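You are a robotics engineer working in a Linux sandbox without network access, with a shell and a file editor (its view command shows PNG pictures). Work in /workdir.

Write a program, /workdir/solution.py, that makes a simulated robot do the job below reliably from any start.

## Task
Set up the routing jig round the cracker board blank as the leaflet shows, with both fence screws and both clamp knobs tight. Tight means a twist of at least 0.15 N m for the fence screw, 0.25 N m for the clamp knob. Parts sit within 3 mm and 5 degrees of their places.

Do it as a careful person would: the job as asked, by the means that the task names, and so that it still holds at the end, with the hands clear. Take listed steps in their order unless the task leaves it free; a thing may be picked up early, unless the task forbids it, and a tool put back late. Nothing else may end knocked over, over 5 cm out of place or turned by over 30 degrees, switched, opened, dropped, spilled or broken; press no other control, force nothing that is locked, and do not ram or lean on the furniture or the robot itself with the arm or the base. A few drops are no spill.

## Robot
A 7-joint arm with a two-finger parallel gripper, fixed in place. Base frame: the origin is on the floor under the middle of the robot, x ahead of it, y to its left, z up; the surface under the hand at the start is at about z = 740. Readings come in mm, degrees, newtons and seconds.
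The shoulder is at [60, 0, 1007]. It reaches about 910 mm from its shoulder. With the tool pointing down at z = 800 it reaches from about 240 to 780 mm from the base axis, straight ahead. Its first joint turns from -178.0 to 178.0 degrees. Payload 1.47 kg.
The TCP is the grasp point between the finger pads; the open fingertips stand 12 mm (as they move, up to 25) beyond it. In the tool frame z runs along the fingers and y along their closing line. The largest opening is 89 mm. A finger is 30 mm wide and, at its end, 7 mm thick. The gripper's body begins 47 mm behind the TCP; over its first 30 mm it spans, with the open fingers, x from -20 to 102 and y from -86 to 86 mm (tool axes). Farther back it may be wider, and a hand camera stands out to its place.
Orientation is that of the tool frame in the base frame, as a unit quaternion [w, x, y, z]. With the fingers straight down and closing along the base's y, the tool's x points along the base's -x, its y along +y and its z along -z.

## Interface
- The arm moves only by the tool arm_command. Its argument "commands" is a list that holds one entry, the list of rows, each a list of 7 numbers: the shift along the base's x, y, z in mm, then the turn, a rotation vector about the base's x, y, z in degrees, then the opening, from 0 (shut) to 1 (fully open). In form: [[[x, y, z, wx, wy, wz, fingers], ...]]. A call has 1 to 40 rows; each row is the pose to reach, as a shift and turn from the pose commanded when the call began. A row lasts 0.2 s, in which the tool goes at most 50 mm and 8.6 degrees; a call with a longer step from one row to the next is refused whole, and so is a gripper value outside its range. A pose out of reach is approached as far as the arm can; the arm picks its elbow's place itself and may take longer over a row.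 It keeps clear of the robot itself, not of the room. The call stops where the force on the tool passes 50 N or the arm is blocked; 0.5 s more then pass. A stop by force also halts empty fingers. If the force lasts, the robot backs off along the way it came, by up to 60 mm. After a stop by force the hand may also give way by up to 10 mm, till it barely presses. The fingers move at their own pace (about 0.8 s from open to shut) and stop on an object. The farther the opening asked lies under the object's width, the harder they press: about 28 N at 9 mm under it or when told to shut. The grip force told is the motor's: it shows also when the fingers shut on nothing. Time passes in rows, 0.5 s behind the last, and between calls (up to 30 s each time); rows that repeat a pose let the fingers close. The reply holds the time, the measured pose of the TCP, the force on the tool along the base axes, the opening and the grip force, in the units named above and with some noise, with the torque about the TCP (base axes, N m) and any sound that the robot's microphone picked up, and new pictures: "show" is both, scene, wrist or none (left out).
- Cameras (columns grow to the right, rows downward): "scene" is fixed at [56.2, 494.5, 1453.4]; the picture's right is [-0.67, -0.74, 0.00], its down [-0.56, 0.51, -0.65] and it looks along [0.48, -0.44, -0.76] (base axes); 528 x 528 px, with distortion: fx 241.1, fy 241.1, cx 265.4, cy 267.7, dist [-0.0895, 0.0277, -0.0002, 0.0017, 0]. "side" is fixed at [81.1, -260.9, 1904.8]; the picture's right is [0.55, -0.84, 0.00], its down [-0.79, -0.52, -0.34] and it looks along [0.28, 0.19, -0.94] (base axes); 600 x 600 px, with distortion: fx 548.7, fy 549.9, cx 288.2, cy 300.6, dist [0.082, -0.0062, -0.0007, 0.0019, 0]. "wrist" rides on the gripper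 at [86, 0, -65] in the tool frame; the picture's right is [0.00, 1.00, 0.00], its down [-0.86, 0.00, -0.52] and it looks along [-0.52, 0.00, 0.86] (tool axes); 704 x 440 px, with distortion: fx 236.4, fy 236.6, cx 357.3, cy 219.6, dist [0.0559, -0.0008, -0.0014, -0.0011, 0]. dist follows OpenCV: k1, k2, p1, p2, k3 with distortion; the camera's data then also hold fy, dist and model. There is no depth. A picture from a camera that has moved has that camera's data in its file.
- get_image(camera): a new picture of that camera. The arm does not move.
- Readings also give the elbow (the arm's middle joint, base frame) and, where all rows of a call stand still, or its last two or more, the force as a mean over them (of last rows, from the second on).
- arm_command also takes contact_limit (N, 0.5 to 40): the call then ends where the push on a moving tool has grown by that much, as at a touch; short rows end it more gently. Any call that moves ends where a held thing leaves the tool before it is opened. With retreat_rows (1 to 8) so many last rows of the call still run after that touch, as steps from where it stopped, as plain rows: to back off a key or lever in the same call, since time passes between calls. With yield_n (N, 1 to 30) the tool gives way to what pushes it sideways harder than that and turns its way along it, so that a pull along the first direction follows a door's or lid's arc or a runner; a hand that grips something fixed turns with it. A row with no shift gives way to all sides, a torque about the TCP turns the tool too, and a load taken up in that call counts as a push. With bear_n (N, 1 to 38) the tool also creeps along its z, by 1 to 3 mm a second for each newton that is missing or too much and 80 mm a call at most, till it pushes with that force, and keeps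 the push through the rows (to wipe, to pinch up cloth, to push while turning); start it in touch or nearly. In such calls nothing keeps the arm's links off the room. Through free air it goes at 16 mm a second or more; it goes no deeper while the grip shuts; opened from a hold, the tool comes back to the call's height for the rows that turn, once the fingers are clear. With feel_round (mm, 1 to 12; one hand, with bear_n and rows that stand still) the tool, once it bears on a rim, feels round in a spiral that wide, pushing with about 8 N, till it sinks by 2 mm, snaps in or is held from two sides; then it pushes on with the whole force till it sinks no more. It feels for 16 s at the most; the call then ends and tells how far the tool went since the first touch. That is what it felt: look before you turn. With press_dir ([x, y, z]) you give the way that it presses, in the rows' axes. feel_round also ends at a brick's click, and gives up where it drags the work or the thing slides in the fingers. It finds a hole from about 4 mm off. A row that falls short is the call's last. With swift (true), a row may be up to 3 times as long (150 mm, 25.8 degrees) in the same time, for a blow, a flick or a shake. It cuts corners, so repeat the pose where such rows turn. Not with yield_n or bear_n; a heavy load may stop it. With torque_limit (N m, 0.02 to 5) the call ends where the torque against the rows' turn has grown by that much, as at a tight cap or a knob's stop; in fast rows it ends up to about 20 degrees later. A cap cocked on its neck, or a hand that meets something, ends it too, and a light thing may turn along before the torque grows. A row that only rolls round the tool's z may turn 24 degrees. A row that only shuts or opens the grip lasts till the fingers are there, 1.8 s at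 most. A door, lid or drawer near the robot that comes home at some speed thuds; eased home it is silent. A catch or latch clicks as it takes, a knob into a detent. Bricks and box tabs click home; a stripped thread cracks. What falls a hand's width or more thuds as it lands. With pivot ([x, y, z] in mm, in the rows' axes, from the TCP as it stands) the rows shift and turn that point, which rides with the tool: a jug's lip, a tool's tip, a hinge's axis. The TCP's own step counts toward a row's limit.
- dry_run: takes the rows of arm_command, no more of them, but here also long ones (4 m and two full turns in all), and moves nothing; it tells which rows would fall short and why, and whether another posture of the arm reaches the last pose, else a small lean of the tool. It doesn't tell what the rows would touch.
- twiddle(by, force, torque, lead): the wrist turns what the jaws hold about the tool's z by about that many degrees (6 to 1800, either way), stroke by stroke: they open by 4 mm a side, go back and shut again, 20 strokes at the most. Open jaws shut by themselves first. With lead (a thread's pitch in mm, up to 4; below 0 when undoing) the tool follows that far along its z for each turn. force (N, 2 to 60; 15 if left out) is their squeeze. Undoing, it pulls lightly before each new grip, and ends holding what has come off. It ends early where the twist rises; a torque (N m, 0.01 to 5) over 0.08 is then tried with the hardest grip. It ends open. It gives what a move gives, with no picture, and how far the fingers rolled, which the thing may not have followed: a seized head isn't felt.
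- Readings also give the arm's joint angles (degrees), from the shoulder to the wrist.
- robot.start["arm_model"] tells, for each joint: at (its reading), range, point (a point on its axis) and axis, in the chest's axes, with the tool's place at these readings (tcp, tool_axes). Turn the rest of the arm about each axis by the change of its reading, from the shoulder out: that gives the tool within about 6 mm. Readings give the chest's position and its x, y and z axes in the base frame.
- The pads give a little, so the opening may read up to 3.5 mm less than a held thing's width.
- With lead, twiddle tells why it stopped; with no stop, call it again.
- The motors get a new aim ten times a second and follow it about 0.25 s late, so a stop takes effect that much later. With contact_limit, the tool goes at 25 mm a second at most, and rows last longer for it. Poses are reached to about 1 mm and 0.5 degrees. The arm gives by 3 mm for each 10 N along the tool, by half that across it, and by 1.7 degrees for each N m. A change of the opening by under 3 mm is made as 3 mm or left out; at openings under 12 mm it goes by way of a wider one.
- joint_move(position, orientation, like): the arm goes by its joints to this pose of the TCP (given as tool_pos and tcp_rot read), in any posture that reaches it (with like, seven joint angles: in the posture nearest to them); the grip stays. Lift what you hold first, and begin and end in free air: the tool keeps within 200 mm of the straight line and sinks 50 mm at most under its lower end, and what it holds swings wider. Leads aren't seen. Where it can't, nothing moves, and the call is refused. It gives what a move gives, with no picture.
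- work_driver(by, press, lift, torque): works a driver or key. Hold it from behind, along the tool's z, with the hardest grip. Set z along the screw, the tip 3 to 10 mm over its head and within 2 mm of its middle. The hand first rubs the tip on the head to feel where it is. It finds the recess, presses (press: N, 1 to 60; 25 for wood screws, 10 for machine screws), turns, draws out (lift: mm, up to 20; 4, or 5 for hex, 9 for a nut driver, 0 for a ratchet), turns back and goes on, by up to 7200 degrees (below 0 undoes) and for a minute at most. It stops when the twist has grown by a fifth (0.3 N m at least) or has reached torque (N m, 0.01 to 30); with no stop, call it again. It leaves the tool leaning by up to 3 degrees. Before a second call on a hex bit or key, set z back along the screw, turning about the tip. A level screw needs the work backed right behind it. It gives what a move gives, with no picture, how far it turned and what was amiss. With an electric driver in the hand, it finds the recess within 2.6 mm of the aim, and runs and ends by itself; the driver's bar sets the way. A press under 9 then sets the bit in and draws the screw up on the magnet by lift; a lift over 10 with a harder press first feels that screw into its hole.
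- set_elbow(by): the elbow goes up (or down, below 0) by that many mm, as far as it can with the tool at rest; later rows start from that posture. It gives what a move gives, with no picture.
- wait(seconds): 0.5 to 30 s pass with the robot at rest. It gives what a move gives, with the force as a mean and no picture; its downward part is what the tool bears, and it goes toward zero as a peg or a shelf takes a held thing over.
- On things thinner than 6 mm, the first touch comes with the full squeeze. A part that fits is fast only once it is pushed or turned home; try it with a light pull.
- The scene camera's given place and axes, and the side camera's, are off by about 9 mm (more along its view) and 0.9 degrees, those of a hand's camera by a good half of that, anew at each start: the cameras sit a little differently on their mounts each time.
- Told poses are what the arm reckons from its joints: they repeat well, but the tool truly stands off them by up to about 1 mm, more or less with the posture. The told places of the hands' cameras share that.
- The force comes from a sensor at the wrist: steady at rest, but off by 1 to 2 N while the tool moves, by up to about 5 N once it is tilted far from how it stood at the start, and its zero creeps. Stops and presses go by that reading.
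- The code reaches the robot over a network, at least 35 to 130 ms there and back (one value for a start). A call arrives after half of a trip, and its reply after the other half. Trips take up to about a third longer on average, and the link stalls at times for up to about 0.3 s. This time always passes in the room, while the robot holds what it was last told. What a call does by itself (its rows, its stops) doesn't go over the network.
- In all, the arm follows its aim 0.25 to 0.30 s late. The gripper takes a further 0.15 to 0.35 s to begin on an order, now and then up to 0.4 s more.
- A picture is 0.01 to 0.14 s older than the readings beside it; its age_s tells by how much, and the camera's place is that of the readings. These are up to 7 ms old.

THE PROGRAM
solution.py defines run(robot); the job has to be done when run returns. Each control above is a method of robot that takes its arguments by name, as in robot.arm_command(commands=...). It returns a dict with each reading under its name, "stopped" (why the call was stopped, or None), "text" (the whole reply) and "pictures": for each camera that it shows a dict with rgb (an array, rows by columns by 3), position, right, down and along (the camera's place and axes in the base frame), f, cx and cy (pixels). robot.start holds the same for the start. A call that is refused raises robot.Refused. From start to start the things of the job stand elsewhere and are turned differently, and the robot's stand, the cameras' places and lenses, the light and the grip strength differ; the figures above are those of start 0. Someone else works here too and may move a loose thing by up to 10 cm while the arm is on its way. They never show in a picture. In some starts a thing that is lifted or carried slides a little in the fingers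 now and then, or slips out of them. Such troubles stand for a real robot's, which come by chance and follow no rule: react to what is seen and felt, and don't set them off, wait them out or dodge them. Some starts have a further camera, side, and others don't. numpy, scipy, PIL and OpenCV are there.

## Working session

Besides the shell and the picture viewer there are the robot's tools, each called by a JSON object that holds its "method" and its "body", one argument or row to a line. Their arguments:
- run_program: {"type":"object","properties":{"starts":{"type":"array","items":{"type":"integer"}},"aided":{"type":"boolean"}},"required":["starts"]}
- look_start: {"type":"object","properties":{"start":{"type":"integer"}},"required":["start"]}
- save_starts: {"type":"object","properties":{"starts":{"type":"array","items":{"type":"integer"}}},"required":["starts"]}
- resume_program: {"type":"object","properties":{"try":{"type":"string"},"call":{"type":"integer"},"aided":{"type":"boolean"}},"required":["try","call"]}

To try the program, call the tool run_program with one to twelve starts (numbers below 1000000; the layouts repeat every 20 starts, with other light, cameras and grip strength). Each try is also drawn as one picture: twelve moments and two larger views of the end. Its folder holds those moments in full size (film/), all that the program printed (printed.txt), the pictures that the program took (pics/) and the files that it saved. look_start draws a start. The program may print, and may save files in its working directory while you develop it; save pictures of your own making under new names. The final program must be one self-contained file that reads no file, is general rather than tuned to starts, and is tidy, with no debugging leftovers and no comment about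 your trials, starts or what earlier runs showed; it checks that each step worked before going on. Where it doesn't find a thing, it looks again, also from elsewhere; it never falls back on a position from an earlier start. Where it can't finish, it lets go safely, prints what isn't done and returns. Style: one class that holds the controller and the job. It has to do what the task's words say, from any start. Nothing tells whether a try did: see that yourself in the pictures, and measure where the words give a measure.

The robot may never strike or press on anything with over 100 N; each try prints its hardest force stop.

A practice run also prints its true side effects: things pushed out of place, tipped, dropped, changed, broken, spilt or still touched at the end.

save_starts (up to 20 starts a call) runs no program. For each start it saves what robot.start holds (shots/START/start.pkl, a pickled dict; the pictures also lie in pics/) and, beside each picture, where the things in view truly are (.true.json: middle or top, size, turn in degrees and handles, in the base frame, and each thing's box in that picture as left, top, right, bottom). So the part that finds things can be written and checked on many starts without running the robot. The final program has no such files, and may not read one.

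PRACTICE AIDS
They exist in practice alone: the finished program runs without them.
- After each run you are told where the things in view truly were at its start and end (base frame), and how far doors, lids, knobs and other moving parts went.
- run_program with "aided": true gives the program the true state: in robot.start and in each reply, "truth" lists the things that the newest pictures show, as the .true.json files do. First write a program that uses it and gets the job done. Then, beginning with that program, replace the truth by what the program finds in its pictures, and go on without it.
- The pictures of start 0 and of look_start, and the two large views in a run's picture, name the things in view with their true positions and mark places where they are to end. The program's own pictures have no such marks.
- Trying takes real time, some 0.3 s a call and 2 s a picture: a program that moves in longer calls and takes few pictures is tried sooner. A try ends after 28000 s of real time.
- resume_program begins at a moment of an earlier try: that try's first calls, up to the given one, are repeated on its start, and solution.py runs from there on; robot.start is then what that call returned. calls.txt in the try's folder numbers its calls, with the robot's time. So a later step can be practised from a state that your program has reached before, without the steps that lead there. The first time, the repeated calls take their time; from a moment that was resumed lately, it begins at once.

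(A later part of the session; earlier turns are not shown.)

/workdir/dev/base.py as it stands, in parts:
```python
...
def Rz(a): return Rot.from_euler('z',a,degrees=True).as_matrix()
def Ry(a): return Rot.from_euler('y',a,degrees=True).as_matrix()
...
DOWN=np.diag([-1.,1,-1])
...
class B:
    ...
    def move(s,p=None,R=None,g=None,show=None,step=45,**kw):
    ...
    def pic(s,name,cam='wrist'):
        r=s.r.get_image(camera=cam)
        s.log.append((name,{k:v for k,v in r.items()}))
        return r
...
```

View /workdir/pics/a.png

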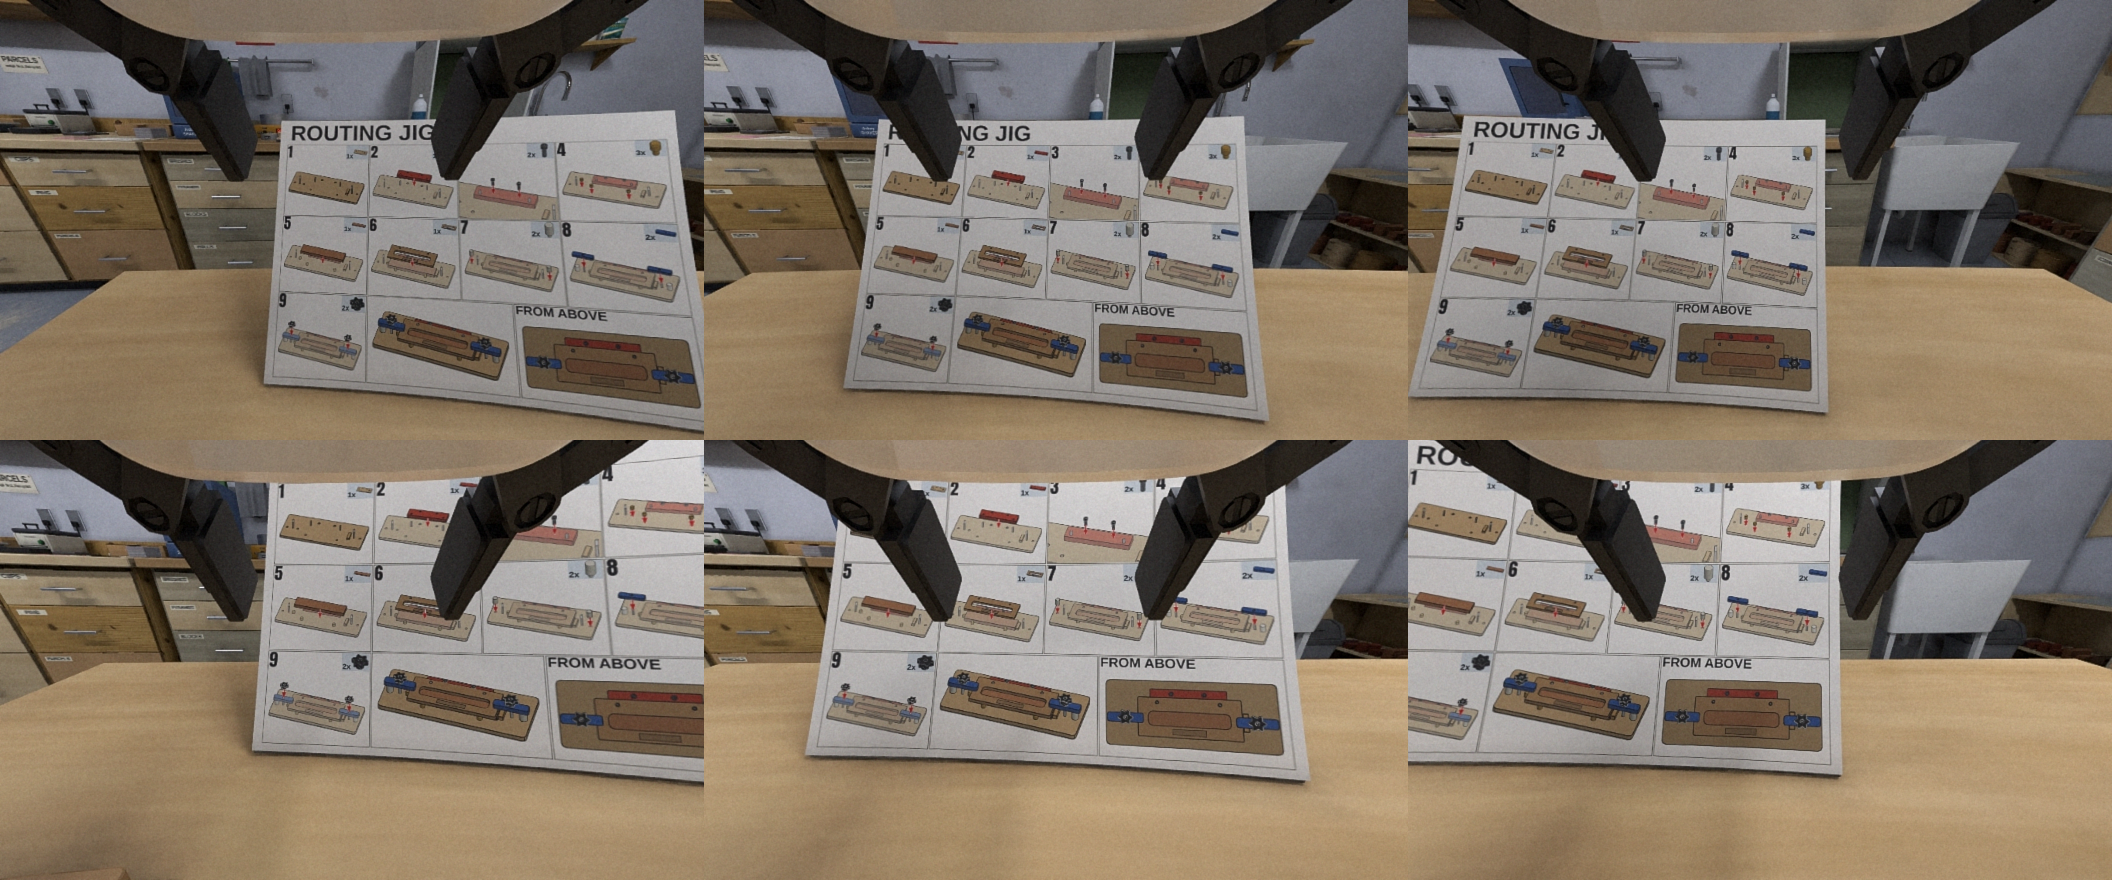

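View /workdir/runs/002_start11/film.png

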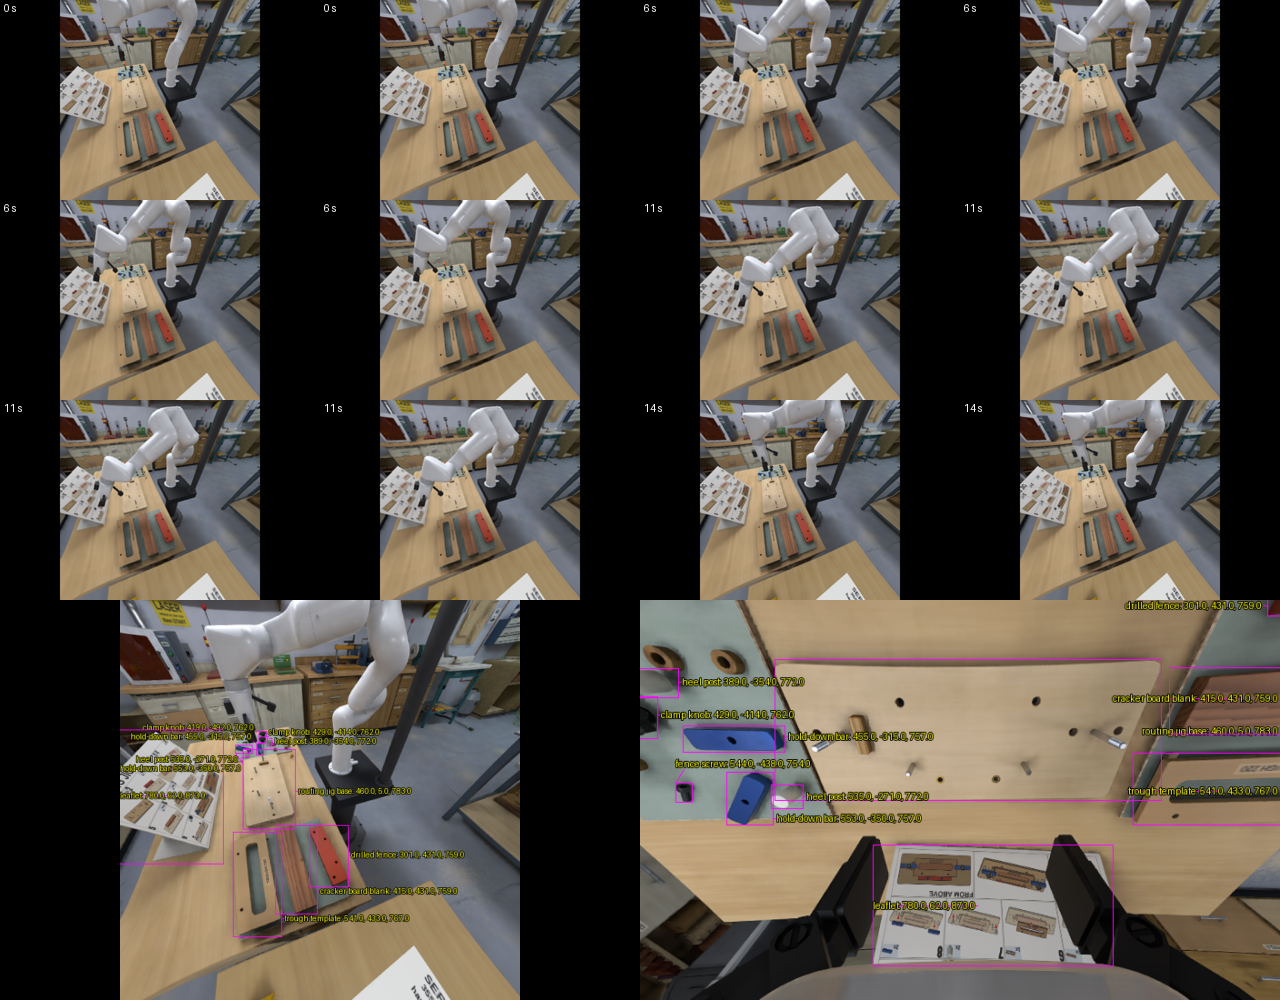

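```bash
cd /workdir; cat > dev/cam.py <<'EOF'
import numpy as np, cv2
def camR(p): return np.array([p['right'],p['down'],p['along']],float)
def K(p): return np.array([[p['f'],0,p['cx']],[0,p.get('fy',p['f']),p['cy']],[0,0,1.]])
def proj(p,X):
    X=np.asarray(X,float); c=(X-np.array(p['position']))@camR(p).T
    x=c[...,0]/c[...,2]; y=c[...,1]/c[...,2]; k1,k2,p1,p2,k3=p['dist']; r2=x*x+y*y
    d=1+k1*r2+k2*r2*r2+k3*r2**3
    return np.stack([p['f']*(x*d+2*p1*x*y+p2*(r2+2*x*x))+p['cx'],p['fy']*(y*d+p1*(r2+2*y*y)+2*p2*x*y)+p['cy']],-1)
def ray(p,uv):
    uv=np.asarray(uv,float).reshape(-1,1,2)
    n=cv2.undistortPointsIter(uv,K(p),np.array(p['dist'],float),None,None,(3,50,1e-9)).reshape(-1,2)
    d=np.c_[n,np.ones(len(n))]@camR(p); return d/np.linalg.norm(d,axis=1,keepdims=True)
def hit(p,uv,z):
    d=ray(p,uv); o=np.array(p['position']); return o+d*((z-o[2])/d[:,2])[:,None]
def tri(obs):
    A=np.zeros((3,3)); b=np.zeros(3)
    for p,uv in obs:
        d=ray(p,uv)[0]; M=np.eye(3)-np.outer(d,d); A+=M; b+=M@np.array(p['position'])
    return np.linalg.solve(A,b)
def rect(p,o,u,v,w,h,s):
    g=np.array(o)+np.arange(int(w*s))[None,:,None]/s*np.array(u)+np.arange(int(h*s))[:,None,None]/s*np.array(v)
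    m=proj(p,g).astype(np.float32)
    return cv2.remap(p['rgb'],m[...,0],m[...,1],cv2.INTER_CUBIC)
def save(n,im): cv2.imwrite(n,cv2.cvtColor(np.ascontiguousarray(im),cv2.COLOR_RGB2BGR))
def grid(ims,n):
    ims=list(ims)
    while len(ims)%n: ims.append(np.zeros_like(ims[0]))
    return np.vstack([np.hstack(ims[i:i+n]) for i in range(0,len(ims),n)])
EOF
cd dev; python3 -c "
from cam import *
import pickle
L=[r['pictures']['wrist'] for n,r in pickle.load(open('../runs/002_start11/log.pkl','rb'))]
def f(u,v): return (703-u,439-v)
print(tri([(L[2],f(879-704,117)),(L[0],f(1465-1408,116)),(L[4],f(282,121))]))
print(tri([(L[2],f(1243-704,116)),(L[0],f(1824-1408,120)),(L[4],f(677,111))]))
print(tri([(L[2],f(845-704,388)),(L[3],f(806-704,755-440)),(L[4],f(264,384))]))
print(tri([(L[2],f(1268-704,420)),(L[0],f(1828-1408,411)),(L[1],f(1841-1408,774-440))]))
"
```

```text
[855.30097098 267.52444891 994.48152908]
[ 820.74470729 -148.54872557  997.09587662]
[702.71733281 276.01021856 734.86840641]
[ 672.58543939 -140.80776025  740.3683689 ]
```

```bash
cd /workdir; cat dev/base.py > solution.py; cat >> solution.py <<'EOF'
def run(robot):
    b=B(robot)
    b.move([450,-100,1031])
    b.move([450,0,1031],Rz(90)@DOWN)
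    D=Rz(180)@DOWN
    b.move([450,0,1031],D)
    # close looks at the base
    for y in (-150,0,150):
        for x in (380,460):
            b.move([x,y,870],D); b.pic(f'base{x}_{y}')
    for y in (330,520):
        for x in (300,400,520):
            b.move([x,y,830],D); b.pic(f'left{x}_{y}')
    b.move([450,0,950],D)
    for x,y,z in ((287,-180,800),(280,-330,830),(277,-457,810),(389,-354,830),(429,-430,810),(455,-315,830),(520,-310,830),(544,-438,880),(470,-470,880)):
        b.move([x,y,880],D);b.move([x,y,z],D); b.pic(f'right{x}_{y}');b.move([x,y,880],D)
    b.move([450,0,1000],D)
    n=Rz(-4)@np.array([-.866,0,.5]); up=Rz(-4)@np.array([.5,0,.866]); rt=Rz(-4)@np.array([0,-1,0])
    o=np.array([702,276,740.])
    R=Rz(-4)@Ry(-45)@D
    b.move([600,100,1000],R)
    for h in (215,135,60):
        for w in ((55,155,260,360) if h!=135 else (360,260,155,55)):
            b.move(o+rt*w+up*h+n*40,R); b.pic(f'leaf{w}_{h}')
    b.move([600,0,950]); b.move([450,0,1000],D)
    b.save()
EOF
```

```text
(no output)
```

{"method": "run_program", "body": {
  "starts": [11],
  "aided": true
}}

```text
start 11: the program ran to its end; ended at 89 s after 92 calls; force stops 0; side effects: none; picture: runs/003_start11/film.png
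truly, at the start (base frame, mm): routing jig base middle [460.0, 5.0, 783.0], turned -90.0 degrees; drilled fence middle [301.0, 431.0, 759.0], turned 93.0 degrees; stop peg middle [287.0, -180.0, 748.0], turned 154.0 degrees; stop peg middle [280.0, -292.0, 763.0], turned -64.0 degrees; stop peg middle [290.0, -369.0, 763.0], turned -2.0 degrees; cracker board blank middle [415.0, 431.0, 759.0], turned -89.0 degrees; trough template middle [541.0, 433.0, 767.0], turned -89.0 degrees; heel post middle [535.0, -271.0, 772.0], turned 113.0 degrees; hold-down bar middle [455.0, -315.0, 757.0], turned -90.0 degrees; heel post middle [389.0, -354.0, 772.0], turned 144.0 degrees; hold-down bar middle [553.0, -350.0, 757.0], turned 139.0 degrees; fence screw middle [277.0, -457.0, 754.0], turned 135.0 degrees; fence screw middle [544.0, -438.0, 754.0], turned 34.0 degrees; clamp knob middle [429.0, -414.0, 762.0], turned 166.0 degrees; clamp knob middle [419.0, -492.0, 762.0], turned 6.0 degrees; leaflet middle [780.0, 62.0, 873.0], turned -94.0 degrees
truly, at the end (base frame, mm): routing jig base middle [460.0, 5.0, 783.0], turned -90.0 degrees; drilled fence middle [301.0, 431.0, 759.0], turned 93.0 degrees; stop peg middle [287.0, -180.0, 748.0], turned 154.0 degrees; stop peg middle [280.0, -292.0, 763.0], turned -64.0 degrees; stop peg middle [290.0, -369.0, 763.0], turned -2.0 degrees; cracker board blank middle [415.0, 431.0, 759.0], turned -89.0 degrees; trough template middle [541.0, 433.0, 767.0], turned -89.0 degrees; heel post middle [535.0, -271.0, 772.0], turned 113.0 degrees; hold-down bar middle [455.0, -315.0, 757.0], turned -90.0 degrees; heel post middle [389.0, -354.0, 772.0], turned 144.0 degrees; hold-down bar middle [553.0, -350.0, 757.0], turned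 139.0 degrees; fence screw middle [277.0, -457.0, 754.0], turned 135.0 degrees; fence screw middle [544.0, -438.0, 754.0], turned 34.0 degrees; clamp knob middle [429.0, -414.0, 762.0], turned 166.0 degrees; clamp knob middle [419.0, -492.0, 762.0], turned 6.0 degrees; leaflet middle [780.0, 62.0, 873.0], turned -94.0 degrees
79.7] [-0.001, 1.0, 0.0, 0.001] None [-37.5, 35.4, -15.3, 83.3, 10.0, 62.6, -54.7] 59.7
move [ 470. -470.  880.] -> [470.5, -470.0, 879.7] [-0.001, 1.0, 0.0, 0.0] None [-37.5, 35.5, -15.3, 83.2, 10.0, 62.7, -54.7] 60.5
move [ 470. -470.  880.] -> [470.5, -470.1, 879.7] [-0.001, 1.0, 0.0, 0.0] None [-37.5, 35.5, -15.3, 83.2, 10.0, 62.7, -54.7] 61.3
move [ 450.    0. 1000.] -> [450.3, -0.0, 999.0] [0.001, 1.0, 0.0, 0.0] None [-6.0, -16.5, 5.5, 128.5, 1.5, 67.9, -1.3] 64.1
move [ 600.  100. 1000.] -> [600.6, 99.7, 999.6] [0.017, 0.923, -0.032, 0.382] None [-24.4, -6.7, 32.3, 135.6, -44.7, 8.5, 55.1] 66.0
move [770.8 216.1 946.2] -> [770.4, 215.8, 947.6] [0.012, 0.923, -0.033, 0.382] None [-8.2, 38.7, 35.5, 87.8, -75.0, 33.4, 73.8] 68.4
move [763.9 116.3 946.2] -> [764.1, 116.8, 946.2] [0.012, 0.923, -0.033, 0.382] None [-19.4, 32.7, 33.7, 97.3, -73.3, 22.9, 69.1] 70.4
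move [756.5  11.6 946.2] -> [756.3, 11.0, 946.0] [0.012, 0.923, -0.033, 0.382] None [-33.2, 30.6, 35.5, 102.6, -70.1, 14.5, 59.0] 71.8
move [749.6 -88.2 946.2] -> [750.3, -86.2, 946.2] [0.011, 0.924, -0.032, 0.382] None [-46.1, 32.3, 39.3, 104.1, -61.3, 9.8, 41.8] 73.1
move [709.7 -85.4 876.9] -> [710.1, -85.0, 876.9] [0.013, 0.923, -0.033, 0.383] None [-34.3, 31.2, 20.1, 106.6, -95.7, -1.7, 79.5] 74.3
move [716.6  14.3 876.9] -> [717.2, 14.1, 876.4] [0.013, 0.923, -0.033, 0.383] None [-26.1, 30.2, 24.4, 107.6, -97.7, 8.1, 88.9] 75.6
move [724.  119.1 876.9] -> [724.1, 118.4, 876.4] [0.014, 0.923, -0.034, 0.383] None [-16.1, 32.3, 27.8, 104.9, -93.0, 18.7, 91.2] 76.8
move [730.9 218.8 876.9] -> [731.4, 218.0, 876.2] [0.014, 0.923, -0.034, 0.383] None [-5.5, 37.9, 30.1, 97.1, -88.1, 28.9, 91.0] 78.1
move [693.5 221.5 812. ] -> [693.6, 222.1, 812.2] [0.013, 0.923, -0.034, 0.384] None [-3.6, 39.8, 28.2, 103.1, -103.3, 29.2, 108.3] 79.1
move [686.6 121.7 812. ] -> [686.5, 121.5, 811.2] [0.013, 0.923, -0.033, 0.382] None [-13.2, 34.5, 24.8, 109.6, -114.2, 19.6, 113.8] 80.5
move [679.2  17.  812. ] -> [679.7, 16.7, 811.5] [0.013, 0.923, -0.034, 0.382] None [-25.2, 33.1, 24.2, 110.7, -128.8, 11.2, 119.9] 81.9
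move [672.3 -82.8 812. ] -> [672.5, -81.1, 811.5] [0.013, 0.923, -0.033, 0.382] None [-39.4, 35.7, 28.0, 107.4, -141.2, 4.6, 121.8] 84.0
move [600.   0. 950.] -> [600.8, -0.2, 949.5] [0.012, 0.924, -0.033, 0.382] None [-18.4, 0.5, 8.8, 135.9, -73.1, -4.1, 69.2] 86.4
move [ 450.    0. 1000.] -> [450.6, -0.5, 1000.1] [-0.004, 1.0, 0.002, 0.001] None [15.3, -16.9, -14.0, 128.3, -4.0, 68.1, 3.2] 89.2
```

```bash
cd /workdir/dev; python3 -c "
from cam import *
import pickle
L={n:r['pictures']['wrist'] for n,r in pickle.load(open('../runs/003_start11/log.pkl','rb'))}
save('../pics/a.png',grid([L[f'leaf{w}_{h}']['rgb'] for h in (215,135,60) for w in (55,155,260,360)],3))
save('../pics/b.png',grid([p['rgb'] for n,p in L.items() if n[:4] in('base','left')],3))
save('../pics/c.png',grid([p['rgb'] for n,p in L.items() if n[:4] in('righ')],3))
"
```

```text
(no output)
```

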